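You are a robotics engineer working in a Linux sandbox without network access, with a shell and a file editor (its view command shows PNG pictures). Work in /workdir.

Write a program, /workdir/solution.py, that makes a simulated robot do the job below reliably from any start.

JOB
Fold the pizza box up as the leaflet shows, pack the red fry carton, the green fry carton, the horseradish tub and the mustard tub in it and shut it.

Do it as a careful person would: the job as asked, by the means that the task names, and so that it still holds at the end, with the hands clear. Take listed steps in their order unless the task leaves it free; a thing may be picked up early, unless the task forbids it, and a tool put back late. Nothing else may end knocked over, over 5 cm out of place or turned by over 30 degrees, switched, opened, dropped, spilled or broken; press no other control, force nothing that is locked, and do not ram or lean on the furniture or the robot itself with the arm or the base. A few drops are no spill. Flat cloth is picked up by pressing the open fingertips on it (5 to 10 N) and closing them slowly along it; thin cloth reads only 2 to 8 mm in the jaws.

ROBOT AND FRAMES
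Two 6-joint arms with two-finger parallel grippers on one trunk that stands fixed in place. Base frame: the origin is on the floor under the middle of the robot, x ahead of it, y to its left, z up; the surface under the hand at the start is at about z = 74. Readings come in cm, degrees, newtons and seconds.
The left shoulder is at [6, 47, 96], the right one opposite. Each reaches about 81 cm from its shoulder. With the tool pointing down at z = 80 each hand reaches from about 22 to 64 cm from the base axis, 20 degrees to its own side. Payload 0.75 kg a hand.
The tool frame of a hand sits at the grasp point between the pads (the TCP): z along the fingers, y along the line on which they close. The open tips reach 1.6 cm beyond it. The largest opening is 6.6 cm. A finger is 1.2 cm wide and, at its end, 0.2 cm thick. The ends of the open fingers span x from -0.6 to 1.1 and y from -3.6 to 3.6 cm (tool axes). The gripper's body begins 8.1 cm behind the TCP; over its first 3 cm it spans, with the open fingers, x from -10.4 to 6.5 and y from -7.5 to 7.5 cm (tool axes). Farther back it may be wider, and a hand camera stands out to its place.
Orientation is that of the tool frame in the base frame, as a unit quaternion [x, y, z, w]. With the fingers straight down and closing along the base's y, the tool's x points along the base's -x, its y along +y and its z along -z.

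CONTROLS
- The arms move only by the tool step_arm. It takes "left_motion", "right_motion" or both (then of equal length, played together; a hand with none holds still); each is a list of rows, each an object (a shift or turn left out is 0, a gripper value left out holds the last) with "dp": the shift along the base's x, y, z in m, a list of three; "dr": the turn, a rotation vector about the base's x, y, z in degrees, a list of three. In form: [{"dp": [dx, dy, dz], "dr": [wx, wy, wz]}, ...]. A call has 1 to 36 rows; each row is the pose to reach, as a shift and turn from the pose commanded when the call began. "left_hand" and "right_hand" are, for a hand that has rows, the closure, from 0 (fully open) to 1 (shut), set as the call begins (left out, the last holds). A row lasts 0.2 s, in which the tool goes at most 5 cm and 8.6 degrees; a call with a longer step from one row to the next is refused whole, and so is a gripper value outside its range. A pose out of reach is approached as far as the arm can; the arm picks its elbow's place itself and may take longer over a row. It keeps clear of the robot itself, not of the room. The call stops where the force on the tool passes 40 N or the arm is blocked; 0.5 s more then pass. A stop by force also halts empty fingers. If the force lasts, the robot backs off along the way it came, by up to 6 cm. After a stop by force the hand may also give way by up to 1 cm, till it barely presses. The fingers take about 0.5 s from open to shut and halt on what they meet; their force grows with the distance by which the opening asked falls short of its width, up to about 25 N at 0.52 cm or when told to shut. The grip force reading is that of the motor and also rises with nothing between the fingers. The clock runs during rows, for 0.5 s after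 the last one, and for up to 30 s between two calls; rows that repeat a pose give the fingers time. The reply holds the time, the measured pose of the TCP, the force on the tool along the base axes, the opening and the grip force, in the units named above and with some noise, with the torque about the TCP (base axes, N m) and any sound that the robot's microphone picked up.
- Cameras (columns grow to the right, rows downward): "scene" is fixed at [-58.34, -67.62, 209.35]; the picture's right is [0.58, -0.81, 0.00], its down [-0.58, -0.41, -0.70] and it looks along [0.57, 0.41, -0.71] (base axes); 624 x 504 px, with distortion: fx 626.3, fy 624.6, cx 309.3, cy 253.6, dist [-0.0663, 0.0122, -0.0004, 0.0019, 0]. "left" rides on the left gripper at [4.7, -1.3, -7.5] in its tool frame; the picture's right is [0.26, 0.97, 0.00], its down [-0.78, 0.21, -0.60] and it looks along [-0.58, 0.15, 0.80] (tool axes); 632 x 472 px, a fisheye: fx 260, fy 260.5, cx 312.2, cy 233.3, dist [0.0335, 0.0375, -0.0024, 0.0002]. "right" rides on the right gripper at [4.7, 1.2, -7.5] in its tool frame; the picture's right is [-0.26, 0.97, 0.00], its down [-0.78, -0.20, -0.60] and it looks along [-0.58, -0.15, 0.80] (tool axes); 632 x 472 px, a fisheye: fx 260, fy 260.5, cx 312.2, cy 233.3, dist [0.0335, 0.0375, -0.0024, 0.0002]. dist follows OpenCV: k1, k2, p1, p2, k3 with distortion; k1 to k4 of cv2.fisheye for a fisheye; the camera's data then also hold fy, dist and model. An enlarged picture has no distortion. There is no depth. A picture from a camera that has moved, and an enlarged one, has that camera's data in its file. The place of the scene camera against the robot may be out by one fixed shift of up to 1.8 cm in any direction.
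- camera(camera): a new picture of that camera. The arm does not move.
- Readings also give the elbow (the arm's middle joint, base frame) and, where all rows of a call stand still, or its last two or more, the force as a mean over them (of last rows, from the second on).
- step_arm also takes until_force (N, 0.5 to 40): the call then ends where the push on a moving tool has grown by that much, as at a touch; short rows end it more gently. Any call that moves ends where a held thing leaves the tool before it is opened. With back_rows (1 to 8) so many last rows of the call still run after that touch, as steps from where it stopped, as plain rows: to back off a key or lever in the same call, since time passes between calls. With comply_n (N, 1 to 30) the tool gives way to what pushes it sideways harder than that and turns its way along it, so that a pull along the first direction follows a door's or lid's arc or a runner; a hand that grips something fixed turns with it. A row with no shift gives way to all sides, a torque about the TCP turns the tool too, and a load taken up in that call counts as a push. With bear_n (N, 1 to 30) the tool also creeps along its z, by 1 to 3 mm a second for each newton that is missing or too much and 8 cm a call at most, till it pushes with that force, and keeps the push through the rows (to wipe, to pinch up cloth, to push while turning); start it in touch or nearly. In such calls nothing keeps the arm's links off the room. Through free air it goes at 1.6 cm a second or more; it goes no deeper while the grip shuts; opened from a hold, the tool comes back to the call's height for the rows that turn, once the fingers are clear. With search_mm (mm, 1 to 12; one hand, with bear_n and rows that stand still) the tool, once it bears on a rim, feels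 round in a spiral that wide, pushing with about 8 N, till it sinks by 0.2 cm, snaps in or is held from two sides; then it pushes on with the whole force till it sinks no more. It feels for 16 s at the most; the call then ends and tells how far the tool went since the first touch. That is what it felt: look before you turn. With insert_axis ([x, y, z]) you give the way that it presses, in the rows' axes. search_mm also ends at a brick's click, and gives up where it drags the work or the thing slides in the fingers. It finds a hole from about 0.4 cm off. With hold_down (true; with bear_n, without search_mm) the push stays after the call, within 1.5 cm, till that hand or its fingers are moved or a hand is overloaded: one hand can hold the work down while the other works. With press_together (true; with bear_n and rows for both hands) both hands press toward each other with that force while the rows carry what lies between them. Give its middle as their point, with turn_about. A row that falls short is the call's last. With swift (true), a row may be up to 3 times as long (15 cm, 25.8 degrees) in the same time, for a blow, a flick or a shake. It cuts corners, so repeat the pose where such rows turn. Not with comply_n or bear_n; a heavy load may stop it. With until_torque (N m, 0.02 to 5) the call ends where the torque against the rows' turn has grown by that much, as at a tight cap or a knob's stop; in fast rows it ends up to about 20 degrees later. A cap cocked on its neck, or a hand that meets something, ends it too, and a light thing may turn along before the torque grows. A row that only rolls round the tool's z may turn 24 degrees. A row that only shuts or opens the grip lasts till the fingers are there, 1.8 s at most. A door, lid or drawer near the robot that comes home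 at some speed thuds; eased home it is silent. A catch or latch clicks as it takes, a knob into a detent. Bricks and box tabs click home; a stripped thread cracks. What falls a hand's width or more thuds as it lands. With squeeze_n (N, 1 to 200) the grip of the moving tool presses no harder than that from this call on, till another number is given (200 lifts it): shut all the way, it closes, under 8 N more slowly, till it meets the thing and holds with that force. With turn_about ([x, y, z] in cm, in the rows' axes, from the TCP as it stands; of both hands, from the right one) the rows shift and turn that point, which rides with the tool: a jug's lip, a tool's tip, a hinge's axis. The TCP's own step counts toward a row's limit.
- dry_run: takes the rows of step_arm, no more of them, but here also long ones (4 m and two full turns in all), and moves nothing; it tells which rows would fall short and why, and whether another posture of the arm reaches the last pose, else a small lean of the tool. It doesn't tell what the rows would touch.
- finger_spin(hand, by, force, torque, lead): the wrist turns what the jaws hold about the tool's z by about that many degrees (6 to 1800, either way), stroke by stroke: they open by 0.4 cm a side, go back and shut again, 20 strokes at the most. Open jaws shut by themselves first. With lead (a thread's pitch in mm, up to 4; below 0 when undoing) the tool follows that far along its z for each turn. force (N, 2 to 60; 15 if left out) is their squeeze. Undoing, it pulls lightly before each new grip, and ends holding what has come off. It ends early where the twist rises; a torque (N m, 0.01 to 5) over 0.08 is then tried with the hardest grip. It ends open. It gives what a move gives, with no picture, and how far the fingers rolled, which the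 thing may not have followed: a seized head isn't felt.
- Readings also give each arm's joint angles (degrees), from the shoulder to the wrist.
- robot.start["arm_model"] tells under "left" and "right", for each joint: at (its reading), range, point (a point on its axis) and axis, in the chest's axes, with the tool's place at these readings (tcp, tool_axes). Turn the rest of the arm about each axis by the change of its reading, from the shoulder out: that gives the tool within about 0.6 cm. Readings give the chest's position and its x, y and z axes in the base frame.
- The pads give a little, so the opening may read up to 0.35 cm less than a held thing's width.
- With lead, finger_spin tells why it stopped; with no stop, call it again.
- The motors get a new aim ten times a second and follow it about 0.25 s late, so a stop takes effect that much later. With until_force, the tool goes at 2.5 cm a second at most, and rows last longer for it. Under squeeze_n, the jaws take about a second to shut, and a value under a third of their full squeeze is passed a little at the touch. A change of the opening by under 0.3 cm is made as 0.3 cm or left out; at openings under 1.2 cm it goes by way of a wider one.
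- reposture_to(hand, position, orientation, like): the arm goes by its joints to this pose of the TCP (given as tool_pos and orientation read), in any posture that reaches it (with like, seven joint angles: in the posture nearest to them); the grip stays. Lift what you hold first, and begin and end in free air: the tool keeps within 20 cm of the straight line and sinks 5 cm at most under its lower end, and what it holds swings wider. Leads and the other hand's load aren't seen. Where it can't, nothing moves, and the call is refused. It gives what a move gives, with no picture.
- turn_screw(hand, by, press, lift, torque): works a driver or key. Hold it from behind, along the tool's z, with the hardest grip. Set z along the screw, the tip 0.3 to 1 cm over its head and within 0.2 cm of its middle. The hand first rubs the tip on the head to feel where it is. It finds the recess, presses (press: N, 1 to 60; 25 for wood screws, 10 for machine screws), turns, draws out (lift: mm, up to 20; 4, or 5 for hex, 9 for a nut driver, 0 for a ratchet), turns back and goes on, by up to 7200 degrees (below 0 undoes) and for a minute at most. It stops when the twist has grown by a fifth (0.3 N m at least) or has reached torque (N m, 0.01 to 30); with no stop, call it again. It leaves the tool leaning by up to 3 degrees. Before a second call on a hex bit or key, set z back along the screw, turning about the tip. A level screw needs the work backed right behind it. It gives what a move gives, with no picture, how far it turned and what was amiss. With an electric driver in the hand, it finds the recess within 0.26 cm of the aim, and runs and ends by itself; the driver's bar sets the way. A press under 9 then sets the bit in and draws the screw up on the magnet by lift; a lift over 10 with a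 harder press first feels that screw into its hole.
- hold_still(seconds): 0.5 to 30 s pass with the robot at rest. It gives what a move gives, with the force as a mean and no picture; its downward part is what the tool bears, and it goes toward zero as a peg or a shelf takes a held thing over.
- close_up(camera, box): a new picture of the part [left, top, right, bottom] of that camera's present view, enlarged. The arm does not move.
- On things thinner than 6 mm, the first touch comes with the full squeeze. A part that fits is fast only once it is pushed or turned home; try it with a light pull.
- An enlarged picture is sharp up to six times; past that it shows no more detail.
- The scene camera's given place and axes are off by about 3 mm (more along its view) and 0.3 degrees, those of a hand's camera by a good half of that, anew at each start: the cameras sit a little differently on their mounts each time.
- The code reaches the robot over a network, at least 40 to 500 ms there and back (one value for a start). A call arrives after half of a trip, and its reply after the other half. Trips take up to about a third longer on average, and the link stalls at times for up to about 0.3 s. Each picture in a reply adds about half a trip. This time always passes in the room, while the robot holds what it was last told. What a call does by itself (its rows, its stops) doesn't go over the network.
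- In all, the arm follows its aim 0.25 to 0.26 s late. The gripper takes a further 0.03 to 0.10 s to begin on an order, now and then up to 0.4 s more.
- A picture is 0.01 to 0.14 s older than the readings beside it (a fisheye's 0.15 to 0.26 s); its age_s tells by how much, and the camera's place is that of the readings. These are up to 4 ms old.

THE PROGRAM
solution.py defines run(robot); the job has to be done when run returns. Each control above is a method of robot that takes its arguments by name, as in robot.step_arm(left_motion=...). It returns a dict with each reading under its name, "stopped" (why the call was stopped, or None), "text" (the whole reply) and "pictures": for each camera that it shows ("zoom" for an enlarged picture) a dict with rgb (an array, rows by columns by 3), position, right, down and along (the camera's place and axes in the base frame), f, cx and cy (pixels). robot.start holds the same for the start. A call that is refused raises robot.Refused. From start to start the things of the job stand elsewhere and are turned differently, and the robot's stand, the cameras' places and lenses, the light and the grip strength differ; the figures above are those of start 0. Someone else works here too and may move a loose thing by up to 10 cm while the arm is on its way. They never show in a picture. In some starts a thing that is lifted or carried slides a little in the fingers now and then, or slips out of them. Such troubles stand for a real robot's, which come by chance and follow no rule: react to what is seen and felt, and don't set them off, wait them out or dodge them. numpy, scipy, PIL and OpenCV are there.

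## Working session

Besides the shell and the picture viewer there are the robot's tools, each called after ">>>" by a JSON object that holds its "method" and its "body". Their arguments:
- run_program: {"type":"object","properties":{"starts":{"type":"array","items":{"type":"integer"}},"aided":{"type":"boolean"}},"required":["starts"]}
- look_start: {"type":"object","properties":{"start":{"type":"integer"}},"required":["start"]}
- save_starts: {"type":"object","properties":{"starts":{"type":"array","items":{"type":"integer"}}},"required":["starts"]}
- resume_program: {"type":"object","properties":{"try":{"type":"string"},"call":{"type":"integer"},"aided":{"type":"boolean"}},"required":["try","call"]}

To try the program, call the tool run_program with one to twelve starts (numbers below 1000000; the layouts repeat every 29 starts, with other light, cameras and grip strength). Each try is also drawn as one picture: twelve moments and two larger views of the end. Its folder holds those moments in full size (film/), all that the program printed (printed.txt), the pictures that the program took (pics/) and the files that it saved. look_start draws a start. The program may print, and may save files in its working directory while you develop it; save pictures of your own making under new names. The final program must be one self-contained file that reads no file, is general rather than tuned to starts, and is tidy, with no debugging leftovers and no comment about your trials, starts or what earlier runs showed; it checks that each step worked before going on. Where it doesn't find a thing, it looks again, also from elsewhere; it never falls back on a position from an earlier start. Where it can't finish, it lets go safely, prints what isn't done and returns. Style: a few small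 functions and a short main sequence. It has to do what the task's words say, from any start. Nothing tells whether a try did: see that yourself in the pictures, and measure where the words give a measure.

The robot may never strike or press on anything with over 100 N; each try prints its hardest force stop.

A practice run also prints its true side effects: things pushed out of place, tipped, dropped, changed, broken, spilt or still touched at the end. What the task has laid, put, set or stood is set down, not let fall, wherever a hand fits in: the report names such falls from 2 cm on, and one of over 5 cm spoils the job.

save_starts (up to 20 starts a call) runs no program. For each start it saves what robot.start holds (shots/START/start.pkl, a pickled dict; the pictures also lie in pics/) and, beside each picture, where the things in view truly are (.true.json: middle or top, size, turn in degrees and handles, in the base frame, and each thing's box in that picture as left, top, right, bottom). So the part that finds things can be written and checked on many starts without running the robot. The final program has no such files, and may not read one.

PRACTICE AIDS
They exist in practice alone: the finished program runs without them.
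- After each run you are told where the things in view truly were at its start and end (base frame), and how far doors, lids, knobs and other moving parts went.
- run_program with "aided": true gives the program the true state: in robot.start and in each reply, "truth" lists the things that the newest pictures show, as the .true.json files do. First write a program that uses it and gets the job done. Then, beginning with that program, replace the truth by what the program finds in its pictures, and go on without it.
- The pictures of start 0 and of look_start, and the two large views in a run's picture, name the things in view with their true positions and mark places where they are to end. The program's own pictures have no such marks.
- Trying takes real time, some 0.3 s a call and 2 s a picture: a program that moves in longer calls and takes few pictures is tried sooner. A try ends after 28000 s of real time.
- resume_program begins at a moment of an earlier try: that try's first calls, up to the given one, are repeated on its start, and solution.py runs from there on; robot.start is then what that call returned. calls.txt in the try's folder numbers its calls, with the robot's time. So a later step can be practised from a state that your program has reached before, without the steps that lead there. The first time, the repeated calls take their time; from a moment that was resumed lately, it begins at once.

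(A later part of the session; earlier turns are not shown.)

>>> {"method": "run_program", "body": {"starts": [87,89,95,99,101,109,113,92,100,106,90,108], "aided": true}}

```text
start 87: the program ran to its end; ended at 1248 s after 640 calls; force stops 1, the hardest at 42 N; side effects: none; picture: runs/084_start87/film.png
truly, at the start (base frame, cm): pizza box middle [44.7, 14.6, 74.1], turned 149.0 degrees; red fry carton middle [31.7, -28.6, 75.2], turned -10.0 degrees; pizza box inside top [44.6, 14.4, 74.3], turned 149.0 degrees; green fry carton middle [43.8, -28.6, 75.2], turned -162.0 degrees; horseradish tub middle [46.6, 41.4, 75.3], turned -18.0 degrees; mustard tub middle [34.0, 41.5, 75.3], turned -146.0 degrees; pizza box right front ear middle [40.8, 31.1, 74.1], turned to -0.0 degrees (shut 90.0, open 0.0); pizza box right side middle [34.5, 20.6, 74.1], turned to 0.0 degrees (shut 90.0, open 0.0); pizza box lid middle [32.5, -6.2, 74.1], turned to 0.0 degrees (shut 90.0, open 0.0); pizza box right lid wing middle [23.0, -1.0, 74.1], turned to 0.0 degrees (shut 90.0, open 0.0); pizza box front wall middle [51.0, 25.2, 74.1], turned to -0.0 degrees (shut 90.0, open 0.0); pizza box lid flap middle [26.7, -16.0, 74.1], turned to 0.0 degrees (shut 90.0, open 0.0); pizza box wall top middle [52.5, 27.8, 74.1], turned to -0.0 degrees (shut 90.0, open 0.0); pizza box inner wall middle [54.0, 30.3, 74.1], turned to -0.0 degrees (shut 90.0, open 0.0); pizza box back wall middle [38.5, 4.0, 74.1], turned to -0.0 degrees (shut 90.0, open 0.0); pizza box left lid wing middle [41.6, -12.0, 74.1], turned to 0.0 degrees (shut 90.0, open 0.0)
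truly, at the end (base frame, cm): pizza box middle [36.0, 4.7, 74.1], turned -175.0 degrees; pizza box inside top [36.0, 4.5, 74.3], turned -175.0 degrees; blue peg tin middle [42.0, -46.0, 75.5], turned -90.0 degrees; pizza box wall top middle [35.2, 14.0, 79.5], turned to 80.3 degrees (shut 90.0, open 0.0); clothes peg middle [41.0, -55.5, 74.5], turned -90.0 degrees; pizza box front wall middle [35.1, 14.4, 76.8], turned to 89.5 degrees (shut 90.0, open 0.0); pizza box inner wall middle [35.2, 13.7, 77.0], turned to 98.8 degrees (shut 90.0, open 0.0); breaded fry middle [37.3, 61.7, 75.3], turned -93.0 degrees; breaded fry middle [37.3, 66.9, 75.3], turned -89.0 degrees; pizza box right back ear middle [30.5, -5.1, 76.8], turned to 90.9 degrees (shut 90.0, open 0.0); pizza box right side middle [26.8, 3.9, 76.8], turned to 89.7 degrees (shut 90.0, open 0.0); pizza box lid middle [36.0, 4.0, 79.1], turned to 94.2 degrees (shut 90.0, open 0.0); pizza box right lid wing middle [27.6, 3.6, 77.0], turned to 98.0 degrees (shut 90.0, open 0.0); pizza box back wall middle [36.8, -5.0, 76.8], turned to 87.9 degrees (shut 90.0, open 0.0); breaded fry middle [50.7, 61.7, 75.3], turned -89.0 degrees; breaded fry middle [37.3, 72.1, 75.3], turned -92.0 degrees
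truly, parts that move: pizza box right front ear turns from 90 (shut) to 0 (open) degrees: -0 at the start, -53.9 to 155 on the way, 89.6 at the end; pizza box right side turns from 90 (shut) to 0 (open) degrees: 0 at the start, 0 to 153.3 on the way, 89.7 at the end; pizza box lid turns from 90 (shut) to 0 (open) degrees: 0 at the start, -8 to 94.2 on the way, 94.2 at the end; pizza box right lid wing turns from 90 (shut) to 0 (open) degrees: 0 at the start, -0.4 to 172 on the way, 98 at the end; pizza box front wall turns from 90 (shut) to 0 (open) degrees: -0 at the start, -0.2 to 90.3 on the way, 89.5 at the end; pizza box lid flap turns from 90 (shut) to 0 (open) degrees: 0 at the start, -25.1 to 116.1 on the way, 85.7 at the end; pizza box wall top turns from 90 (shut) to 0 (open) degrees: -0 at the start, -0.1 to 95.1 on the way, 80.3 at the end; pizza box inner wall turns from 90 (shut) to 0 (open) degrees: -0 at the start, -0 to 110.5 on the way, 98.8 at the end

start 89: the program ran to its end; ended at 1208 s after 613 calls; force stops 0; side effects: none; picture: runs/084_start89/film.png
truly, at the start (base frame, cm): pizza box middle [43.4, 19.7, 74.1], turned 178.0 degrees; red fry carton middle [29.6, -24.0, 75.2], turned 162.0 degrees; pizza box inside top [43.4, 19.5, 74.3], turned 178.0 degrees; green fry carton middle [55.1, -21.2, 75.2], turned 137.0 degrees; horseradish tub middle [57.0, 51.5, 75.3], turned -121.0 degrees; mustard tub middle [25.1, 50.8, 75.3], turned 114.0 degrees; pizza box right lid wing middle [31.6, -4.4, 74.1], turned to 0.0 degrees (shut 90.0, open 0.0); pizza box right back ear middle [31.1, 7.9, 74.1], turned to 0.0 degrees (shut 90.0, open 0.0); pizza box right front ear middle [32.1, 32.4, 74.1], turned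 to -0.0 degrees (shut 90.0, open 0.0); pizza box lid middle [42.4, -4.5, 74.1], turned to 0.0 degrees (shut 90.0, open 0.0); pizza box back wall middle [42.9, 7.3, 74.1], turned to -0.0 degrees (shut 90.0, open 0.0); pizza box wall top middle [44.0, 35.0, 74.1], turned to -0.0 degrees (shut 90.0, open 0.0); pizza box inner wall middle [44.1, 37.9, 74.1], turned to -0.0 degrees (shut 90.0, open 0.0); pizza box front wall middle [43.9, 32.0, 74.1], turned to -0.0 degrees (shut 90.0, open 0.0); pizza box right side middle [31.6, 20.1, 74.1], turned to 0.0 degrees (shut 90.0, open 0.0); pizza box lid flap middle [41.9, -15.8, 74.1], turned to 0.0 degrees (shut 90.0, open 0.0)
truly, at the end (base frame, cm): pizza box middle [35.4, 3.7, 74.1], turned -174.0 degrees; pizza box inside top [35.4, 3.6, 74.3], turned -174.0 degrees; blue peg tin middle [37.0, -41.0, 75.5], turned -90.0 degrees; clothes peg middle [36.0, -50.5, 74.5], turned -90.0 degrees; pizza box wall top middle [34.4, 13.0, 79.5], turned to 81.1 degrees (shut 90.0, open 0.0); pizza box front wall middle [34.3, 13.4, 76.8], turned to 89.5 degrees (shut 90.0, open 0.0); pizza box inner wall middle [34.4, 12.7, 76.9], turned to 98.1 degrees (shut 90.0, open 0.0); pizza box lid flap middle [34.5, 12.2, 77.2], turned to 88.0 degrees (shut 90.0, open 0.0); breaded fry middle [32.3, 66.7, 75.3], turned -93.0 degrees; pizza box right back ear middle [30.2, -6.2, 76.8], turned to 89.5 degrees (shut 90.0, open 0.0); pizza box back wall middle [36.4, -6.0, 76.8], turned to 88.1 degrees (shut 90.0, open 0.0); red napkin middle [58.1, -47.4, 75.8], its own corners [[59.9, -48.1, 74.8], [63.3, -55.5, 75.0], [55.9, -58.9, 74.1], [47.9, -37.2, 74.1]], 33% lying open; pizza box lid middle [35.4, 3.1, 79.4], turned to 91.8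 degrees (shut 90.0, open 0.0); breaded fry middle [32.3, 71.9, 75.3], turned -89.0 degrees; pizza box right lid wing middle [27.0, 2.5, 77.4], turned to 97.8 degrees (shut 90.0, open 0.0); pizza box right side middle [26.2, 2.7, 76.8], turned to 89.3 degrees (shut 90.0, open 0.0)
truly, parts that move: pizza box right lid wing turns from 90 (shut) to 0 (open) degrees: 0 at the start, 0 to 172 on the way, 97.8 at the end; pizza box right back ear turns from 90 (shut) to 0 (open) degrees: 0 at the start, -48.6 to 172 on the way, 89.5 at the end; pizza box right front ear turns from 90 (shut) to 0 (open) degrees: -0 at the start, -48.7 to 151.8 on the way, 89.6 at the end; pizza box lid turns from 90 (shut) to 0 (open) degrees: 0 at the start, -7.6 to 91.8 on the way, 91.8 at the end; pizza box back wall turns from 90 (shut) to 0 (open) degrees: -0 at the start, -0 to 90.8 on the way, 88.1 at the end; pizza box wall top turns from 90 (shut) to 0 (open) degrees: -0 at the start, -0 to 96.7 on the way, 81.1 at the end; pizza box inner wall turns from 90 (shut) to 0 (open) degrees: -0 at the start, -0 to 109.5 on the way, 98.1 at the end; pizza box front wall turns from 90 (shut) to 0 (open) degrees: -0 at the start, -0.3 to 90.5 on the way, 89.5 at the end

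start 95: the program ran to its end; ended at 1212 s after 630 calls; force stops 0; side effects: none; picture: runs/084_start95/film.png
truly, at the start (base frame, cm): pizza box middle [46.5, 8.8, 74.1], turned -13.0 degrees; red fry carton middle [40.0, -24.6, 75.2], turned -35.0 degrees; pizza box inside top [46.5, 8.9, 74.3], turned -13.0 degrees; green fry carton middle [67.2, -23.6, 75.2], turned 106.0 degrees; horseradish tub middle [33.1, 39.0, 75.3], turned 18.0 degrees; mustard tub middle [45.7, 54.1, 75.3], turned -145.0 degrees; pizza box left front ear middle [32.2, -0.4, 74.1], turned to -0.0 degrees (shut 90.0, open 0.0); pizza box wall top middle [42.9, -6.1, 74.1], turned to -0.0 degrees (shut 90.0, open 0.0); pizza box left back ear middle [37.8, 23.4, 74.1], turned to 0.0 degrees (shut 90.0, open 0.0); pizza box inner wall middle [42.3, -9.0, 74.1], turned to -0.0 degrees (shut 90.0, open 0.0); pizza box front wall middle [43.6, -3.2, 74.1], turned to -0.0 degrees (shut 90.0, open 0.0); pizza box back wall middle [49.3, 20.8, 74.1], turned to -0.0 degrees (shut 90.0, open 0.0); pizza box left lid wing middle [41.6, 35.1, 74.1], turned to 0.0 degrees (shut 90.0, open 0.0); pizza box left side middle [35.0, 11.5, 74.1], turned to 0.0 degrees (shut 90.0, open 0.0); pizza box lid middle [52.0, 32.2, 74.1], turned to 0.0 degrees (shut 90.0, open 0.0); pizza box right front ear middle [55.1, -5.9, 74.1], turned to -0.0 degrees (shut 90.0, open 0.0)
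truly, at the end (base frame, cm): pizza box middle [35.6, -2.4, 74.1], turned -4.0 degrees; pizza box inside top [35.6, -2.2, 74.3], turned -4.0 degrees; blue peg tin middle [47.0, -41.0, 75.5], turned -90.0 degrees; clothes peg middle [46.0, -50.5, 74.5], turned -90.0 degrees; pizza box wall top middle [34.9, -11.7, 79.5], turned to 80.2 degrees (shut 90.0, open 0.0); pizza box left front ear middle [28.7, -11.3, 76.8], turned to 89.6 degrees (shut 90.0, open 0.0); pizza box front wall middle [34.9, -12.1, 76.8], turned to 89.6 degrees (shut 90.0, open 0.0); pizza box inner wall middle [34.9, -11.3, 77.0], turned to 98.9 degrees (shut 90.0, open 0.0); pizza box lid flap middle [35.0, -10.9, 76.6], turned to 85.5 degrees (shut 90.0, open 0.0); pizza box left back ear middle [30.1, 7.4, 76.8], turned to 89.8 degrees (shut 90.0, open 0.0); pizza box back wall middle [36.3, 7.3, 76.8], turned to 87.8 degrees (shut 90.0, open 0.0); breaded fry middle [42.3, 66.7, 75.3], turned -93.0 degrees; pizza box lid middle [35.7, -1.7, 79.1], turned to 94.3 degrees (shut 90.0, open 0.0); pizza box left side middle [26.5, -1.7, 76.8], turned to 89.6 degrees (shut 90.0, open 0.0); pizza box left lid wing middle [27.2, -1.4, 77.0], turned to 97.8 degrees (shut 90.0, open 0.0); breaded fry middle [42.3, 71.9, 75.3], turned -89.0 degrees
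truly, parts that move: pizza box left front ear turns from 90 (shut) to 0 (open) degrees: -0 at the start, -35 to 155.6 on the way, 89.6 at the end; pizza box wall top turns from 90 (shut) to 0 (open) degrees: -0 at the start, -0 to 94.3 on the way, 80.2 at the end; pizza box left back ear turns from 90 (shut) to 0 (open) degrees: 0 at the start, -34.9 to 172 on the way, 89.8 at the end; pizza box inner wall turns from 90 (shut) to 0 (open) degrees: -0 at the start, -0 to 110.5 on the way, 98.9 at the end; pizza box front wall turns from 90 (shut) to 0 (open) degrees: -0 at the start, -0.2 to 90.5 on the way, 89.6 at the end; pizza box back wall turns from 90 (shut) to 0 (open) degrees: -0 at the start, -0 to 90.7 on the way, 87.8 at the end; pizza box left lid wing turns from 90 (shut) to 0 (open) degrees: 0 at the start, -0.4 to 172 on the way, 97.8 at the end; pizza box left side turns from 90 (shut) to 0 (open) degrees: 0 at the start, 0 to 148.4 on the way, 89.6 at the end

start 99: the program ran to its end; ended at 1327 s after 645 calls; force stops 1, the hardest at 40 N; side effects: none; picture: runs/084_start99/film.png
truly, at the start (base frame, cm): pizza box middle [32.7, 16.4, 74.1], turned -169.0 degrees; red fry carton middle [29.1, -25.1, 75.2], turned -156.0 degrees; pizza box inside top [32.7, 16.2, 74.3], turned -169.0 degrees; green fry carton middle [52.4, -21.5, 75.2], turned 24.0 degrees; horseradish tub middle [44.3, 47.4, 75.3], turned 135.0 degrees; mustard tub middle [32.2, 43.5, 75.3], turned -103.0 degrees; pizza box lid middle [37.4, -7.3, 74.1], turned to 0.0 degrees (shut 90.0, open 0.0); pizza box back wall middle [35.1, 4.3, 74.1], turned to -0.0 degrees (shut 90.0, open 0.0); pizza box right lid wing middle [26.9, -9.8,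 74.1], turned to 0.0 degrees (shut 90.0, open 0.0); pizza box right back ear middle [23.5, 2.0, 74.1], turned to 0.0 degrees (shut 90.0, open 0.0); pizza box left lid wing middle [48.1, -5.5, 74.1], turned to 0.0 degrees (shut 90.0, open 0.0); pizza box left back ear middle [46.7, 6.7, 74.1], turned to 0.0 degrees (shut 90.0, open 0.0); pizza box lid flap middle [39.7, -18.4, 74.1], turned to 0.0 degrees (shut 90.0, open 0.0); pizza box right side middle [21.1, 14.0, 74.1], turned to 0.0 degrees (shut 90.0, open 0.0); pizza box wall top middle [29.7, 31.4, 74.1], turned to -0.0 degrees (shut 90.0, open 0.0); pizza box inner wall middle [29.1, 34.3, 74.1], turned to -0.0 degrees (shut 90.0, open 0.0)
truly, at the end (base frame, cm): pizza box middle [36.4, 3.6, 74.1], turned -173.0 degrees; pizza box inside top [36.5, 3.4, 74.3], turned -173.0 degrees; blue peg tin middle [37.0, -41.0, 75.5], turned -90.0 degrees; clothes peg middle [36.0, -50.5, 74.5], turned -90.0 degrees; pizza box wall top middle [35.3, 12.9, 79.5], turned to 80.6 degrees (shut 90.0, open 0.0); pizza box front wall middle [35.2, 13.2, 76.8], turned to 89.5 degrees (shut 90.0, open 0.0); pizza box inner wall middle [35.3, 12.5, 76.9], turned to 98.5 degrees (shut 90.0, open 0.0); pizza box lid flap middle [35.4, 12.0, 76.6], turned to 85.6 degrees (shut 90.0, open 0.0); breaded fry middle [32.3, 66.7, 75.3], turned -93.0 degrees; pizza box right back ear middle [31.4, -6.4, 76.8], turned to 89.7 degrees (shut 90.0, open 0.0); red napkin middle [58.1, -47.4, 75.8], its own corners [[59.9, -48.1, 74.8], [63.3, -55.5, 75.0], [55.9, -58.9, 74.1], [47.9, -37.2, 74.1]], 33% lying open; pizza box back wall middle [37.6, -6.1, 76.8], turned to 87.8 degrees (shut 90.0, open 0.0); pizza box lid middle [36.5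, 2.9, 79.1], turned to 94.3 degrees (shut 90.0, open 0.0); breaded fry middle [45.7, 66.7, 75.3], turned -89.0 degrees; breaded fry middle [32.3, 71.9, 75.3], turned -89.0 degrees; pizza box right side middle [27.3, 2.5, 76.8], turned to 89.6 degrees (shut 90.0, open 0.0)
truly, parts that move: pizza box lid turns from 90 (shut) to 0 (open) degrees: 0 at the start, -8.2 to 94.3 on the way, 94.3 at the end; pizza box back wall turns from 90 (shut) to 0 (open) degrees: -0 at the start, -0 to 90.8 on the way, 87.8 at the end; pizza box right lid wing turns from 90 (shut) to 0 (open) degrees: 0 at the start, 0 to 172 on the way, 98.4 at the end; pizza box right back ear turns from 90 (shut) to 0 (open) degrees: 0 at the start, -56.8 to 172 on the way, 89.7 at the end; pizza box left lid wing turns from 90 (shut) to 0 (open) degrees: 0 at the start, 0 to 172 on the way, 98.7 at the end; pizza box left back ear turns from 90 (shut) to 0 (open) degrees: 0 at the start, -50.2 to 170.6 on the way, 89.5 at the end; pizza box lid flap turns from 90 (shut) to 0 (open) degrees: 0 at the start, -17.6 to 114.6 on the way, 85.6 at the end; pizza box right side turns from 90 (shut) to 0 (open) degrees: 0 at the start, 0 to 154.2 on the way, 89.6 at the end

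start 101: the program ran to its end; ended at 1039 s after 570 calls; force stops 0; side effects: none; picture: runs/084_start101/film.png
truly, at the start (base frame, cm): pizza box middle [39.5, 9.2, 74.1], turned 158.0 degrees; red fry carton middle [39.3, -31.8, 75.2], turned 99.0 degrees; pizza box inside top [39.5, 9.0, 74.3], turned 158.0 degrees; green fry carton middle [54.0, -30.0, 75.2], turned -122.0 degrees; horseradish tub middle [31.6, 38.3, 75.3], turned -159.0 degrees; mustard tub middle [38.8, 46.3, 75.3], turned -174.0 degrees; pizza box back wall middle [34.9, -2.2, 74.1], turned to -0.0 degrees (shut 90.0, open 0.0); pizza box lid middle [30.4, -13.2, 74.1], turned to 0.0 degrees (shut 90.0, open 0.0); pizza box left back ear middle [45.8, -6.6, 74.1], turned to 0.0 degrees (shut 90.0, open 0.0); pizza box left lid wing middle [40.3, -17.6, 74.1], turned to 0.0 degrees (shut 90.0, open 0.0); pizza box right back ear middle [24.0, 2.3, 74.1], turned to 0.0 degrees (shut 90.0, open 0.0); pizza box right lid wing middle [20.3, -9.4, 74.1], turned to 0.0 degrees (shut 90.0, open 0.0); pizza box right front ear middle [33.2, 25.0, 74.1], turned to -0.0 degrees (shut 90.0, open 0.0); pizza box lid flap middle [26.1, -23.7, 74.1], turned to 0.0 degrees (shut 90.0, open 0.0); pizza box front wall middle [44.2, 20.6, 74.1], turned to -0.0 degrees (shut 90.0, open 0.0); pizza box wall top middle [45.3, 23.4, 74.1], turned to -0.0 degrees (shut 90.0, open 0.0)
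truly, at the end (base frame, cm): pizza box middle [35.7, 2.9, 74.1], turned -176.0 degrees; pizza box inside top [35.7, 2.7, 74.3], turned -176.0 degrees; blue peg tin middle [42.0, -46.0, 75.5], turned -90.0 degrees; clothes peg middle [41.0, -55.5, 74.5], turned -90.0 degrees; pizza box wall top middle [35.1, 12.2, 79.5], turned to 80.6 degrees (shut 90.0, open 0.0); pizza box front wall middle [35.0, 12.6, 76.8], turned to 89.5 degrees (shut 90.0, open 0.0); breaded fry middle [37.3, 61.7, 75.3], turned -93.0 degrees; pizza box inner wall middle [35.1, 11.8, 76.9], turned to 98.5 degrees (shut 90.0, open 0.0); pizza box right back ear middle [30.1, -6.8, 76.8], turned to 89.8 degrees (shut 90.0, open 0.0); breaded fry middle [37.3, 66.9, 75.3], turned -89.0 degrees; pizza box back wall middle [36.4, -6.8, 76.8], turned to 87.8 degrees (shut 90.0, open 0.0); breaded fry middle [50.7, 61.7, 75.3], turned -89.0 degrees; pizza box right side middle [26.5, 2.3, 76.8], turned to 89.6 degrees (shut 90.0, open 0.0); pizza box lid middle [35.7, 2.2, 79.1], turned to 94.3 degrees (shut 90.0, open 0.0); pizza box right lid wing middle [27.3, 1.9, 77.0], turned to 97.8 degrees (shut 90.0, open 0.0); breaded fry middle [37.3, 72.1, 75.3], turned -92.0 degrees
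truly, parts that move: pizza box back wall turns from 90 (shut) to 0 (open) degrees: -0 at the start, -0 to 90.7 on the way, 87.8 at the end; pizza box lid turns from 90 (shut) to 0 (open) degrees: 0 at the start, -7.8 to 94.3 on the way, 94.3 at the end; pizza box left back ear turns from 90 (shut) to 0 (open) degrees: 0 at the start, -72.2 to 169.5 on the way, 89.8 at the end; pizza box left lid wing turns from 90 (shut) to 0 (open) degrees: 0 at the start, 0 to 172 on the way, 97.7 at the end; pizza box right back ear turns from 90 (shut) to 0 (open) degrees: 0 at the start, -48.6 to 172 on the way, 89.8 at the end; pizza box right lid wing turns from 90 (shut) to 0 (open) degrees: 0 at the start, 0 to 172 on the way, 97.8 at the end; pizza box right front ear turns from 90 (shut) to 0 (open) degrees: -0 at the start, -48.7 to 151.7 on the way, 89.6 at the end; pizza box lid flap turns from 90 (shut) to 0 (open) degrees: 0 at the start, -22.1 to 115.3 on the way, 85.6 at the end

start 109: the program ran to its end; ended at 1175 s after 647 calls; force stops 1, the hardest at 40 N; side effects: none; picture: runs/084_start109/film.png
truly, at the start (base frame, cm): pizza box middle [50.5, -3.0, 74.1], turned 6.0 degrees; red fry carton middle [39.4, -33.1, 75.2], turned -135.0 degrees; pizza box inside top [50.5, -2.8, 74.3], turned 6.0 degrees; green fry carton middle [59.8, -27.6, 75.2], turned 72.0 degrees; horseradish tub middle [29.2, 39.3, 75.3], turned 91.0 degrees; mustard tub middle [65.6, 38.3, 75.3], turned 5.0 degrees; pizza box left lid wing middle [37.2, 20.2, 74.1], turned to 0.0 degrees (shut 90.0, open 0.0); pizza box left back ear middle [37.5, 7.9, 74.1], turned to 0.0 degrees (shut 90.0, open 0.0); pizza box lid middle [47.9, 21.0, 74.1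], turned to 0.0 degrees (shut 90.0, open 0.0); pizza box left side middle [38.8, -4.3, 74.1], turned to 0.0 degrees (shut 90.0, open 0.0); pizza box back wall middle [49.2, 9.3, 74.1], turned to -0.0 degrees (shut 90.0, open 0.0); pizza box left front ear middle [40.1, -16.4, 74.1], turned to -0.0 degrees (shut 90.0, open 0.0); pizza box lid flap middle [46.7, 32.3, 74.1], turned to 0.0 degrees (shut 90.0, open 0.0); pizza box right lid wing middle [58.6, 22.5, 74.1], turned to 0.0 degrees (shut 90.0, open 0.0); pizza box front wall middle [51.9, -15.2, 74.1], turned to -0.0 degrees (shut 90.0, open 0.0); pizza box wall top middle [52.2, -18.2, 74.1], turned to -0.0 degrees (shut 90.0, open 0.0)
truly, at the end (base frame, cm): pizza box middle [35.4, -1.0, 74.1], turned -7.0 degrees; pizza box inside top [35.4, -0.8, 74.3], turned -7.0 degrees; blue peg tin middle [42.0, -46.0, 75.5], turned -90.0 degrees; clothes peg middle [41.0, -55.5, 74.5], turned -90.0 degrees; breaded fry middle [37.3, 61.7, 75.3], turned -93.0 degrees; pizza box wall top middle [34.2, -10.3, 79.5], turned to 80.3 degrees (shut 90.0, open 0.0); pizza box left back ear middle [30.4, 9.0, 76.8], turned to 89.8 degrees (shut 90.0, open 0.0); pizza box front wall middle [34.2, -10.6, 76.8], turned to 89.5 degrees (shut 90.0, open 0.0); pizza box inner wall middle [34.3, -9.9, 77.0], turned to 98.9 degrees (shut 90.0, open 0.0); pizza box lid flap middle [34.3, -9.4, 76.6], turned to 85.6 degrees (shut 90.0, open 0.0); pizza box back wall middle [36.6, 8.7, 76.8], turned to 87.8 degrees (shut 90.0, open 0.0); breaded fry middle [37.3, 66.9, 75.3], turned -89.0 degrees; breaded fry middle [50.7, 61.7, 75.3], turned -89.0 degrees; breaded fry middle [37.3, 72.1, 75.3], turned -92.0 degrees; steel fry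 tray middle [44.0, 69.5, 74.6], turned -90.0 degrees; pizza box left lid wing middle [27.1, 0.5, 77.0], turned to 98.0 degrees (shut 90.0, open 0.0)
truly, parts that move: pizza box left lid wing turns from 90 (shut) to 0 (open) degrees: 0 at the start, 0 to 172 on the way, 98 at the end; pizza box left back ear turns from 90 (shut) to 0 (open) degrees: 0 at the start, -48.7 to 172 on the way, 89.8 at the end; pizza box lid turns from 90 (shut) to 0 (open) degrees: 0 at the start, -7.9 to 94.3 on the way, 94.3 at the end; pizza box left side turns from 90 (shut) to 0 (open) degrees: 0 at the start, 0 to 151.9 on the way, 88.8 at the end; pizza box back wall turns from 90 (shut) to 0 (open) degrees: -0 at the start, -0 to 90.7 on the way, 87.8 at the end; pizza box left front ear turns from 90 (shut) to 0 (open) degrees: -0 at the start, -48.8 to 152.2 on the way, 89.6 at the end; pizza box lid flap turns from 90 (shut) to 0 (open) degrees: 0 at the start, -20.8 to 116.1 on the way, 85.6 at the end; pizza box right lid wing turns from 90 (shut) to 0 (open) degrees: 0 at the start, -0.1 to 172 on the way, 97.1 at the end

start 113: the program ran to its end; ended at 736 s after 400 calls; force stops 0; side effects: none; picture: runs/084_start113/film.png
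truly, at the start (base frame, cm): pizza box middle [50.1, 28.3, 74.1], turned 168.0 degrees; red fry carton middle [40.7, -23.5, 75.2], turned -37.0 degrees; pizza box inside top [50.1, 28.1, 74.3], turned 168.0 degrees; green fry carton middle [60.0, -25.6, 75.2], turned -115.0 degrees; horseradish tub middle [32.7, 37.6, 75.3], turned -126.0 degrees; mustard tub middle [34.3, 54.8, 75.3], turned -59.0 degrees; pizza box lid flap middle [42.9, -6.4, 74.1], turned to 0.0 degrees (shut 90.0, open 0.0); pizza box right lid wing middle [34.6, 6.5, 74.1], turned to 0.0 degrees (shut 90.0, open 0.0); pizza box lid middle [45.2, 4.7, 74.1], turned to 0.0 degrees (shut 90.0, open 0.0); pizza box right front ear middle [41.1, 42.7, 74.1], turned to -0.0 degrees (shut 90.0, open 0.0); pizza box right side middle [38.6, 30.7, 74.1], turned to 0.0 degrees (shut 90.0, open 0.0); pizza box front wall middle [52.7, 40.4, 74.1], turned to -0.0 degrees (shut 90.0, open 0.0); pizza box wall top middle [53.3, 43.3, 74.1], turned to -0.0 degrees (shut 90.0, open 0.0); pizza box left lid wing middle [55.7, 2.1, 74.1], turned to 0.0 degrees (shut 90.0, open 0.0); pizza box right back ear middle [36.1, 18.7, 74.1], turned to 0.0 degrees (shut 90.0, open 0.0); pizza box inner wall middle [53.9, 46.2, 74.1], turned to -0.0 degrees (shut 90.0, open 0.0)
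truly, at the end (base frame, cm): pizza box middle [39.3, 11.2, 74.1], turned -176.0 degrees; red fry carton middle [35.3, 47.2, 75.2], turned -51.0 degrees; pizza box inside top [39.4, 11.0, 74.3], turned -176.0 degrees; green fry carton middle [60.0, -25.6, 75.2], turned -115.0 degrees; horseradish tub middle [43.0, 56.4, 75.3], turned -156.0 degrees; mustard tub middle [34.3, 54.8, 75.3], turned -59.0 degrees; pizza box inner wall middle [38.2, 29.4, 74.2], turned to -0.0 degrees (shut 90.0, open 0.0); pizza box right front ear middle [32.5, 20.1, 76.8], turned to 89.2 degrees (shut 90.0, open 0.0); pizza box wall top middle [38.4, 26.5, 74.2], turned to -0.0 degrees (shut 90.0, open 0.0); pizza box front wall middle [38.6, 23.5, 74.2], turned to 0.0 degrees (shut 90.0, open 0.0); blue peg tin middle [47.0, -41.0, 75.5], turned -90.0 degrees; pizza box lid flap middle [41.6, -24.2, 74.2], turned to 0.2 degrees (shut 90.0, open 0.0); clothes peg middle [46.0, -50.5, 74.5], turned -90.0 degrees; pizza box left front ear middle [49.0, 23.8, 76.8], turned to -25.7 degrees (shut 90.0, open 0.0); pizza box right lid wing middle [30.1, -13.9, 74.2], turned to 0.2 degrees (shut 90.0, open 0.0); pizza box right side middle [30.2, 10.6, 76.8], turned to 89.4 degrees (shut 90.0, open 0.0)
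truly, parts that move: pizza box lid flap turns from 90 (shut) to 0 (open) degrees: 0 at the start, 0 to 0.3 on the way, 0.2 at the end; pizza box right lid wing turns from 90 (shut) to 0 (open) degrees: 0 at the start, 0 to 0.3 on the way, 0.2 at the end; pizza box lid turns from 90 (shut) to 0 (open) degrees: 0 at the start, -0.4 to 0 on the way, -0 at the end; pizza box right front ear turns from 90 (shut) to 0 (open) degrees: -0 at the start, -51.7 to 156.3 on the way, 89.2 at the end; pizza box right side turns from 90 (shut) to 0 (open) degrees: 0 at the start, 0 to 152.7 on the way, 89.4 at the end; pizza box front wall turns from 90 (shut) to 0 (open) degrees: -0 at the start, -0 to 0.1 on the way, 0 at the end; pizza box wall top turns from 90 (shut) to 0 (open) degrees: -0 at the start, -0 to -0 on the way, -0 at the end; pizza box left lid wing turns from 90 (shut) to 0 (open) degrees: 0 at the start, 0 to 0.4 on the way, 0.3 at the end
Stopped: the work does not stay in its place. Not done: fold_ear ('front ear', -1), raise_front front, roll_front inner, push_ear ('back ear', 1), push_ear ('back ear', -1), raise_lid back, fold_wing ('wing', 1), fold_wing ('wing', -1), fold_flap flap, pack red fry carton, pack green fry carton, pack horseradish tub, pack mustard tub, shut lid

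start 92: the program ran to its end; ended at 1128 s after 619 calls; force stops 0; side effects: none; picture: runs/084_start92/film.png
truly, at the start (base frame, cm): pizza box middle [41.1, 10.1, 74.1], turned -168.0 degrees; red fry carton middle [51.9, -34.3, 75.2], turned -29.0 degrees; pizza box inside top [41.2, 9.9, 74.3], turned -168.0 degrees; green fry carton middle [68.0, -22.2, 75.2], turned 116.0 degrees; horseradish tub middle [34.0, 35.9, 75.3], turned -116.0 degrees; mustard tub middle [47.6, 41.4, 75.3], turned 103.0 degrees; pizza box inner wall middle [37.4, 27.9, 74.1], turned to -0.0 degrees (shut 90.0, open 0.0); pizza box wall top middle [38.0, 25.1, 74.1], turned to -0.0 degrees (shut 90.0, open 0.0); pizza box front wall middle [38.6, 22.1, 74.1], turned to -0.0 degrees (shut 90.0, open 0.0); pizza box left front ear middle [50.2, 24.5, 74.1], turned to -0.0 degrees (shut 90.0, open 0.0); pizza box right back ear middle [32.1, -4.3, 74.1], turned to 0.0 degrees (shut 90.0, open 0.0); pizza box right lid wing middle [35.6, -16.1, 74.1], turned to 0.0 degrees (shut 90.0, open 0.0); pizza box back wall middle [43.7, -2.0, 74.1], turned to -0.0 degrees (shut 90.0, open 0.0); pizza box lid middle [46.1, -13.6, 74.1], turned to 0.0 degrees (shut 90.0, open 0.0); pizza box right front ear middle [27.1, 19.6, 74.1], turned to -0.0 degrees (shut 90.0, open 0.0); pizza box right side middle [29.6, 7.6, 74.1], turned to 0.0 degrees (shut 90.0, open 0.0)
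truly, at the end (base frame, cm): pizza box middle [36.1, 3.7, 74.1], turned -174.0 degrees; pizza box inside top [36.1, 3.5, 74.3], turned -174.0 degrees; pizza box wall top middle [35.2, 13.0, 79.5], turned to 80.9 degrees (shut 90.0, open 0.0); blue peg tin middle [47.0, -51.0, 75.5], turned -90.0 degrees; pizza box right front ear middle [28.9, 12.4, 76.8], turned to 89.6 degrees (shut 90.0, open 0.0); breaded fry middle [42.3, 56.7, 75.3], turned -93.0 degrees; pizza box front wall middle [35.1, 13.3, 76.8], turned to 89.5 degrees (shut 90.0, open 0.0); pizza box inner wall middle [35.2, 12.6, 76.9], turned to 98.2 degrees (shut 90.0, open 0.0); pizza box lid flap middle [35.2, 12.2, 77.5], turned to 88.4 degrees (shut 90.0, open 0.0); breaded fry middle [42.3, 61.9, 75.3], turned -89.0 degrees; clothes peg middle [46.0, -60.5, 74.5], turned -90.0 degrees; pizza box right back ear middle [30.7, -6.2, 76.8], turned to 89.5 degrees (shut 90.0, open 0.0); pizza box back wall middle [37.0, -6.0, 76.8], turned to 87.9 degrees (shut 90.0, open 0.0); breaded fry middle [42.3, 67.1, 75.3], turned -92.0 degrees; pizza box lid middle [36.1, 3.0, 79.6], turned to 91.3 degrees (shut 90.0, open 0.0); pizza box right lid wing middle [27.7, 2.6, 77.5], turned to 98.1 degrees (shut 90.0, open 0.0)
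truly, parts that move: pizza box inner wall turns from 90 (shut) to 0 (open) degrees: -0 at the start, -0 to 110.5 on the way, 98.2 at the end; pizza box wall top turns from 90 (shut) to 0 (open) degrees: -0 at the start, -0.1 to 97.4 on the way, 80.9 at the end; pizza box front wall turns from 90 (shut) to 0 (open) degrees: -0 at the start, -0.3 to 90.5 on the way, 89.5 at the end; pizza box left front ear turns from 90 (shut) to 0 (open) degrees: -0 at the start, -47.5 to 151.3 on the way, 89.6 at the end; pizza box right back ear turns from 90 (shut) to 0 (open) degrees: 0 at the start, -50.3 to 172 on the way, 89.5 at the end; pizza box right lid wing turns from 90 (shut) to 0 (open) degrees: 0 at the start, 0 to 172 on the way, 98.1 at the end; pizza box back wall turns from 90 (shut) to 0 (open) degrees: -0 at the start, -0 to 90.8 on the way, 87.9 at the end; pizza box lid turns from 90 (shut) to 0 (open) degrees: 0 at the start, -8.3 to 91.3 on the way, 91.3 at the end

start 100: the program ran to its end; ended at 1295 s after 655 calls; force stops 0; side effects: none; picture: runs/084_start100/film.png
truly, at the start (base frame, cm): pizza box middle [46.8, 12.1, 74.1], turned 171.0 degrees; red fry carton middle [43.5, -29.1, 75.2], turned 83.0 degrees; pizza box inside top [46.8, 12.0, 74.3], turned 171.0 degrees; green fry carton middle [69.4, -28.6, 75.2], turned -107.0 degrees; horseradish tub middle [46.9, 40.8, 75.3], turned -55.0 degrees; mustard tub middle [64.1, 49.0, 75.3], turned 19.0 degrees; pizza box right lid wing middle [32.5, -10.5, 74.1], turned to 0.0 degrees (shut 90.0, open 0.0); pizza box lid middle [43.2, -11.7, 74.1], turned to 0.0 degrees (shut 90.0, open 0.0); pizza box right back ear middle [33.3, 1.8, 74.1], turned to 0.0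 degrees (shut 90.0, open 0.0); pizza box back wall middle [45.0, -0.1, 74.1], turned to -0.0 degrees (shut 90.0, open 0.0); pizza box right front ear middle [37.0, 26.0, 74.1], turned to -0.0 degrees (shut 90.0, open 0.0); pizza box lid flap middle [41.5, -22.9, 74.1], turned to 0.0 degrees (shut 90.0, open 0.0); pizza box wall top middle [49.1, 27.3, 74.1], turned to -0.0 degrees (shut 90.0, open 0.0); pizza box inner wall middle [49.5, 30.2, 74.1], turned to -0.0 degrees (shut 90.0, open 0.0); pizza box front wall middle [48.6, 24.3, 74.1], turned to -0.0 degrees (shut 90.0, open 0.0); pizza box left lid wing middle [53.8, -13.7, 74.1], turned to 0.0 degrees (shut 90.0, open 0.0)
truly, at the end (base frame, cm): pizza box inside top [40.7, 3.7, 74.3], turned -175.0 degrees; pizza box wall top middle [39.8, 13.2, 79.5], turned to 79.9 degrees (shut 90.0, open 0.0); pizza box front wall middle [39.8, 13.5, 76.8], turned to 89.6 degrees (shut 90.0, open 0.0); pizza box inner wall middle [39.8, 12.8, 77.0], turned to 99.2 degrees (shut 90.0, open 0.0); blue peg tin middle [52.0, -46.0, 75.5], turned -90.0 degrees; pizza box lid flap middle [39.9, 12.3, 76.6], turned to 85.5 degrees (shut 90.0, open 0.0); clothes peg middle [51.0, -55.5, 74.5], turned -90.0 degrees; breaded fry middle [47.3, 61.7, 75.3], turned -93.0 degrees; pizza box right back ear middle [35.3, -6.0, 76.8], turned to 89.7 degrees (shut 90.0, open 0.0); pizza box right side middle [31.5, 3.0, 76.8], turned to 89.6 degrees (shut 90.0, open 0.0); pizza box right lid wing middle [32.3, 2.6, 77.0], turned to 97.0 degrees (shut 90.0, open 0.0); pizza box back wall middle [41.6, -5.9, 76.8], turned to 87.8 degrees (shut 90.0, open 0.0); pizza box lid middle [40.7, 3.2, 79.1], turned to 94.3 degrees (shut 90.0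, open 0.0); breaded fry middle [47.3, 66.9, 75.3], turned -89.0 degrees; pizza box left lid wing middle [49.1, 4.2, 77.0], turned to 96.4 degrees (shut 90.0, open 0.0); pizza box left side middle [49.8, 4.7, 76.8], turned to 89.6 degrees (shut 90.0, open 0.0)
truly, parts that move: pizza box right lid wing turns from 90 (shut) to 0 (open) degrees: 0 at the start, -0.1 to 172 on the way, 97 at the end; pizza box lid turns from 90 (shut) to 0 (open) degrees: 0 at the start, -8.7 to 94.3 on the way, 94.3 at the end; pizza box right back ear turns from 90 (shut) to 0 (open) degrees: 0 at the start, -47.4 to 172 on the way, 89.7 at the end; pizza box back wall turns from 90 (shut) to 0 (open) degrees: -0 at the start, -0 to 90.7 on the way, 87.8 at the end; pizza box right front ear turns from 90 (shut) to 0 (open) degrees: -0 at the start, -47.5 to 156.3 on the way, 89.6 at the end; pizza box lid flap turns from 90 (shut) to 0 (open) degrees: 0 at the start, -17.7 to 115.3 on the way, 85.5 at the end; pizza box wall top turns from 90 (shut) to 0 (open) degrees: -0 at the start, -0 to 94.4 on the way, 79.9 at the end; pizza box inner wall turns from 90 (shut) to 0 (open) degrees: -0 at the start, -0 to 110.3 on the way, 99.2 at the end

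start 106: the program ran to its end; ended at 1572 s after 716 calls; force stops 1, the hardest at 40 N; side effects: none; picture: runs/084_start106/film.png
truly, at the start (base frame, cm): pizza box middle [48.8, 16.5, 74.1], turned 164.0 degrees; red fry carton middle [48.6, -32.0, 75.2], turned -95.0 degrees; pizza box inside top [48.8, 16.3, 74.3], turned 164.0 degrees; green fry carton middle [64.4, -31.5, 75.2], turned 50.0 degrees; horseradish tub middle [40.2, 39.2, 75.3], turned 136.0 degrees; mustard tub middle [65.9, 42.2, 75.3], turned 142.0 degrees; pizza box right front ear middle [40.7, 31.5, 74.1], turned to -0.0 degrees (shut 90.0, open 0.0); pizza box right side middle [37.4, 19.7, 74.1], turned to 0.0 degrees (shut 90.0, open 0.0); pizza box front wall middle [52.1, 28.4, 74.1], turned to -0.0 degrees (shut 90.0, open 0.0); pizza box wall top middle [52.9, 31.3, 74.1], turned to -0.0 degrees (shut 90.0, open 0.0); pizza box inner wall middle [53.7, 34.1, 74.1], turned to -0.0 degrees (shut 90.0, open 0.0); pizza box right lid wing middle [31.8, -4.2, 74.1], turned to 0.0 degrees (shut 90.0, open 0.0); pizza box right back ear middle [34.1, 7.9, 74.1], turned to 0.0 degrees (shut 90.0, open 0.0); pizza box lid middle [42.3, -6.7, 74.1], turned to 0.0 degrees (shut 90.0, open 0.0); pizza box lid flap middle [39.3, -17.7, 74.1], turned to 0.0 degrees (shut 90.0, open 0.0); pizza box left front ear middle [63.5, 25.1, 74.1], turned to -0.0 degrees (shut 90.0, open 0.0)
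truly, at the end (base frame, cm): pizza box middle [41.6, 4.1, 74.1], turned -173.0 degrees; pizza box inside top [41.6, 3.9, 74.3], turned -173.0 degrees; pizza box wall top middle [40.5, 13.4, 79.5], turned to 81.1 degrees (shut 90.0, open 0.0); pizza box front wall middle [40.4, 13.7, 76.8], turned to 89.5 degrees (shut 90.0, open 0.0); pizza box inner wall middle [40.5, 13.0, 76.9], turned to 98.0 degrees (shut 90.0, open 0.0); breaded fry middle [47.3, 56.7, 75.3], turned -93.0 degrees; blue peg tin middle [52.0, -51.0, 75.5], turned -90.0 degrees; breaded fry middle [47.3, 61.9, 75.3], turned -89.0 degrees; pizza box right back ear middle [36.4, -5.9, 76.8], turned to 89.7 degrees (shut 90.0, open 0.0); pizza box right side middle [32.4, 3.0, 76.8], turned to 89.6 degrees (shut 90.0, open 0.0); clothes peg middle [51.0, -60.5, 74.5], turned -90.0 degrees; pizza box right lid wing middle [33.2, 2.7, 77.0], turned to 97.3 degrees (shut 90.0, open 0.0); pizza box back wall middle [42.7, -5.6, 76.8], turned to 87.8 degrees (shut 90.0, open 0.0); pizza box lid middle [41.6, 3.4, 79.1], turned to 94.3 degrees (shut 90.0, open 0.0); breaded fry middle [47.3, 67.1, 75.3], turned -92.0 degrees; steel fry tray middle [54.0, 64.5, 74.6], turned -90.0 degrees
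truly, parts that move: pizza box right front ear turns from 90 (shut) to 0 (open) degrees: -0 at the start, -66.5 to 151.4 on the way, 89.6 at the end; pizza box right side turns from 90 (shut) to 0 (open) degrees: 0 at the start, 0 to 157.2 on the way, 89.6 at the end; pizza box front wall turns from 90 (shut) to 0 (open) degrees: -0 at the start, -0.2 to 90.5 on the way, 89.5 at the end; pizza box wall top turns from 90 (shut) to 0 (open) degrees: -0 at the start, -0.1 to 97.5 on the way, 81.1 at the end; pizza box inner wall turns from 90 (shut) to 0 (open) degrees: -0 at the start, -0 to 109 on the way, 98 at the end; pizza box right lid wing turns from 90 (shut) to 0 (open) degrees: 0 at the start, 0 to 172 on the way, 97.3 at the end; pizza box right back ear turns from 90 (shut) to 0 (open) degrees: 0 at the start, -66.5 to 172 on the way, 89.7 at the end; pizza box lid turns from 90 (shut) to 0 (open) degrees: 0 at the start, -8.9 to 94.3 on the way, 94.3 at the end

start 90: the program ran to its end; ended at 1155 s after 685 calls; force stops 2, the hardest at 47 N; side effects: none; picture: runs/084_start90/film.png
truly, at the start (base frame, cm): pizza box middle [37.3, 16.7, 74.1], turned 163.0 degrees; red fry carton middle [32.6, -28.2, 75.2], turned -12.0 degrees; pizza box inside top [37.2, 16.5, 74.3], turned 163.0 degrees; green fry carton middle [70.9, -26.2, 75.2], turned 141.0 degrees; horseradish tub middle [69.6, 35.2, 75.3], turned -70.0 degrees; mustard tub middle [57.7, 44.4, 75.3], turned -173.0 degrees; pizza box lid middle [30.3, -6.4, 74.1], turned to -0.0 degrees (shut 90.0, open 0.0); pizza box left lid wing middle [40.5, -9.9, 74.1], turned to 0.0 degrees (shut 90.0, open 0.0); pizza box back wall middle [33.7, 4.9, 74.1],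 turned to -0.0 degrees (shut 90.0, open 0.0); pizza box left back ear middle [45.0, 1.5, 74.1], turned to 0.0 degrees (shut 90.0, open 0.0); pizza box front wall middle [40.9, 28.5, 74.1], turned to -0.0 degrees (shut 90.0, open 0.0); pizza box lid flap middle [27.0, -17.2, 74.1], turned to 0.0 degrees (shut 90.0, open 0.0); pizza box right side middle [26.0, 20.1, 74.1], turned to 0.0 degrees (shut 90.0, open 0.0); pizza box right front ear middle [29.5, 31.8, 74.1], turned to -0.0 degrees (shut 90.0, open 0.0); pizza box wall top middle [41.7, 31.3, 74.1], turned to -0.0 degrees (shut 90.0, open 0.0); pizza box right lid wing middle [19.8, -3.6, 74.1], turned to 0.0 degrees (shut 90.0, open 0.0)
truly, at the end (base frame, cm): pizza box middle [36.2, 3.9, 74.1], turned -177.0 degrees; pizza box inside top [36.2, 3.7, 74.3], turned -177.0 degrees; blue peg tin middle [42.0, -46.0, 75.5], turned -90.0 degrees; pizza box wall top middle [35.7, 13.2, 79.5], turned to 81.2 degrees (shut 90.0, open 0.0); clothes peg middle [41.0, -55.5, 74.5], turned -90.0 degrees; pizza box front wall middle [35.7, 13.5, 76.8], turned to 89.5 degrees (shut 90.0, open 0.0); pizza box inner wall middle [35.7, 12.8, 76.9], turned to 97.9 degrees (shut 90.0, open 0.0); breaded fry middle [37.3, 61.7, 75.3], turned -93.0 degrees; pizza box lid flap middle [35.8, 12.4, 76.6], turned to 85.5 degrees (shut 90.0, open 0.0); breaded fry middle [37.3, 66.9, 75.3], turned -89.0 degrees; pizza box right back ear middle [30.5, -5.8, 76.8], turned to 89.5 degrees (shut 90.0, open 0.0); pizza box back wall middle [36.7, -5.9, 76.8], turned to 87.8 degrees (shut 90.0, open 0.0); breaded fry middle [50.7, 61.7, 75.3], turned -89.0 degrees; pizza box right side middle [27.1, 3.4, 76.8], turned to 89.6 degrees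 (shut 90.0, open 0.0); pizza box lid middle [36.2, 3.2, 79.1], turned to 94.3 degrees (shut 90.0, open 0.0); pizza box right lid wing middle [27.8, 3.0, 77.0], turned to 97.6 degrees (shut 90.0, open 0.0)
truly, parts that move: pizza box lid turns from 90 (shut) to 0 (open) degrees: -0 at the start, -7.8 to 94.3 on the way, 94.3 at the end; pizza box left lid wing turns from 90 (shut) to 0 (open) degrees: 0 at the start, 0 to 172 on the way, 97.1 at the end; pizza box back wall turns from 90 (shut) to 0 (open) degrees: -0 at the start, -0 to 90.7 on the way, 87.8 at the end; pizza box left back ear turns from 90 (shut) to 0 (open) degrees: 0 at the start, -24.9 to 168.4 on the way, 89.5 at the end; pizza box front wall turns from 90 (shut) to 0 (open) degrees: -0 at the start, -0.2 to 90.6 on the way, 89.5 at the end; pizza box lid flap turns from 90 (shut) to 0 (open) degrees: 0 at the start, -16.9 to 116.2 on the way, 85.5 at the end; pizza box right side turns from 90 (shut) to 0 (open) degrees: 0 at the start, 0 to 151.1 on the way, 89.6 at the end; pizza box right front ear turns from 90 (shut) to 0 (open) degrees: -0 at the start, -45.9 to 154.2 on the way, 90 at the end

start 108: the program ran to its end; ended at 1290 s after 731 calls; force stops 1, the hardest at 40 N; side effects: none; picture: runs/084_start108/film.png
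truly, at the start (base frame, cm): pizza box middle [47.3, 10.6, 74.1], turned -172.0 degrees; red fry carton middle [45.9, -32.2, 75.2], turned 116.0 degrees; pizza box inside top [47.4, 10.4, 74.3], turned -172.0 degrees; green fry carton middle [74.9, -34.6, 75.2], turned 176.0 degrees; horseradish tub middle [33.5, 36.8, 75.3], turned 165.0 degrees; mustard tub middle [62.8, 39.1, 75.3], turned -115.0 degrees; pizza box right lid wing middle [40.3, -15.2, 74.1], turned to 0.0 degrees (shut 90.0, open 0.0); pizza box lid middle [50.9, -13.3, 74.1], turned to 0.0 degrees (shut 90.0, open 0.0); pizza box right back ear middle [37.5, -3.3, 74.1], turned to 0.0 degrees (shut 90.0, open 0.0); pizza box lid flap middle [52.6, -24.5, 74.1], turned to 0.0 degrees (shut 90.0, open 0.0); pizza box back wall middle [49.2, -1.6, 74.1], turned to -0.0 degrees (shut 90.0, open 0.0); pizza box left lid wing middle [61.6, -12.0, 74.1], turned to 0.0 degrees (shut 90.0, open 0.0); pizza box right front ear middle [33.9, 21.0, 74.1], turned to -0.0 degrees (shut 90.0, open 0.0); pizza box right side middle [35.7, 8.8, 74.1], turned to 0.0 degrees (shut 90.0, open 0.0); pizza box left back ear middle [60.8, 0.2, 74.1], turned to 0.0 degrees (shut 90.0, open 0.0); pizza box front wall middle [45.5, 22.8, 74.1], turned to -0.0 degrees (shut 90.0, open 0.0)
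truly, at the end (base frame, cm): pizza box middle [36.3, 4.5, 74.1], turned -173.0 degrees; pizza box inside top [36.3, 4.4, 74.3], turned -173.0 degrees; pizza box wall top middle [35.1, 13.8, 79.5], turned to 80.1 degrees (shut 90.0, open 0.0); breaded fry middle [42.3, 56.7, 75.3], turned -93.0 degrees; pizza box front wall middle [35.0, 14.1, 76.8], turned to 89.6 degrees (shut 90.0, open 0.0); blue peg tin middle [47.0, -51.0, 75.5], turned -90.0 degrees; pizza box inner wall middle [35.1, 13.4, 77.0], turned to 99.0 degrees (shut 90.0, open 0.0); breaded fry middle [42.3, 61.9, 75.3], turned -89.0 degrees; clothes peg middle [46.0, -60.5, 74.5], turned -90.0 degrees; pizza box right back ear middle [31.3, -5.5, 76.8], turned to 89.8 degrees (shut 90.0, open 0.0); breaded fry middle [42.3, 67.1, 75.3], turned -92.0 degrees; pizza box back wall middle [37.5, -5.2, 76.8], turned to 87.8 degrees (shut 90.0, open 0.0); pizza box lid middle [36.4, 3.8, 79.2], turned to 93.8 degrees (shut 90.0, open 0.0); breaded fry middle [55.7, 56.7, 75.3], turned -89.0 degrees; pizza box right side middle [27.2, 3.4, 76.8], turned to 89.5 degrees (shut 90.0, open 0.0); pizza box right lid wing middle [28.0, 3.0, 77.1], turned to 97.4 degrees (shut 90.0, open 0.0)
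truly, parts that move: pizza box right lid wing turns from 90 (shut) to 0 (open) degrees: 0 at the start, -0.1 to 172 on the way, 97.4 at the end; pizza box lid turns from 90 (shut) to 0 (open) degrees: 0 at the start, -8.4 to 93.8 on the way, 93.8 at the end; pizza box right back ear turns from 90 (shut) to 0 (open) degrees: 0 at the start, -52.9 to 172 on the way, 89.8 at the end; pizza box lid flap turns from 90 (shut) to 0 (open) degrees: 0 at the start, -23.8 to 115.9 on the way, 86 at the end; pizza box back wall turns from 90 (shut) to 0 (open) degrees: -0 at the start, -0 to 90.8 on the way, 87.8 at the end; pizza box left lid wing turns from 90 (shut) to 0 (open) degrees: 0 at the start, 0 to 172 on the way, 96.9 at the end; pizza box right front ear turns from 90 (shut) to 0 (open) degrees: -0 at the start, -53 to 155.4 on the way, 89.6 at the end; pizza box right side turns from 90 (shut) to 0 (open) degrees: 0 at the start, 0 to 153.1 on the way, 89.5 at the end
```

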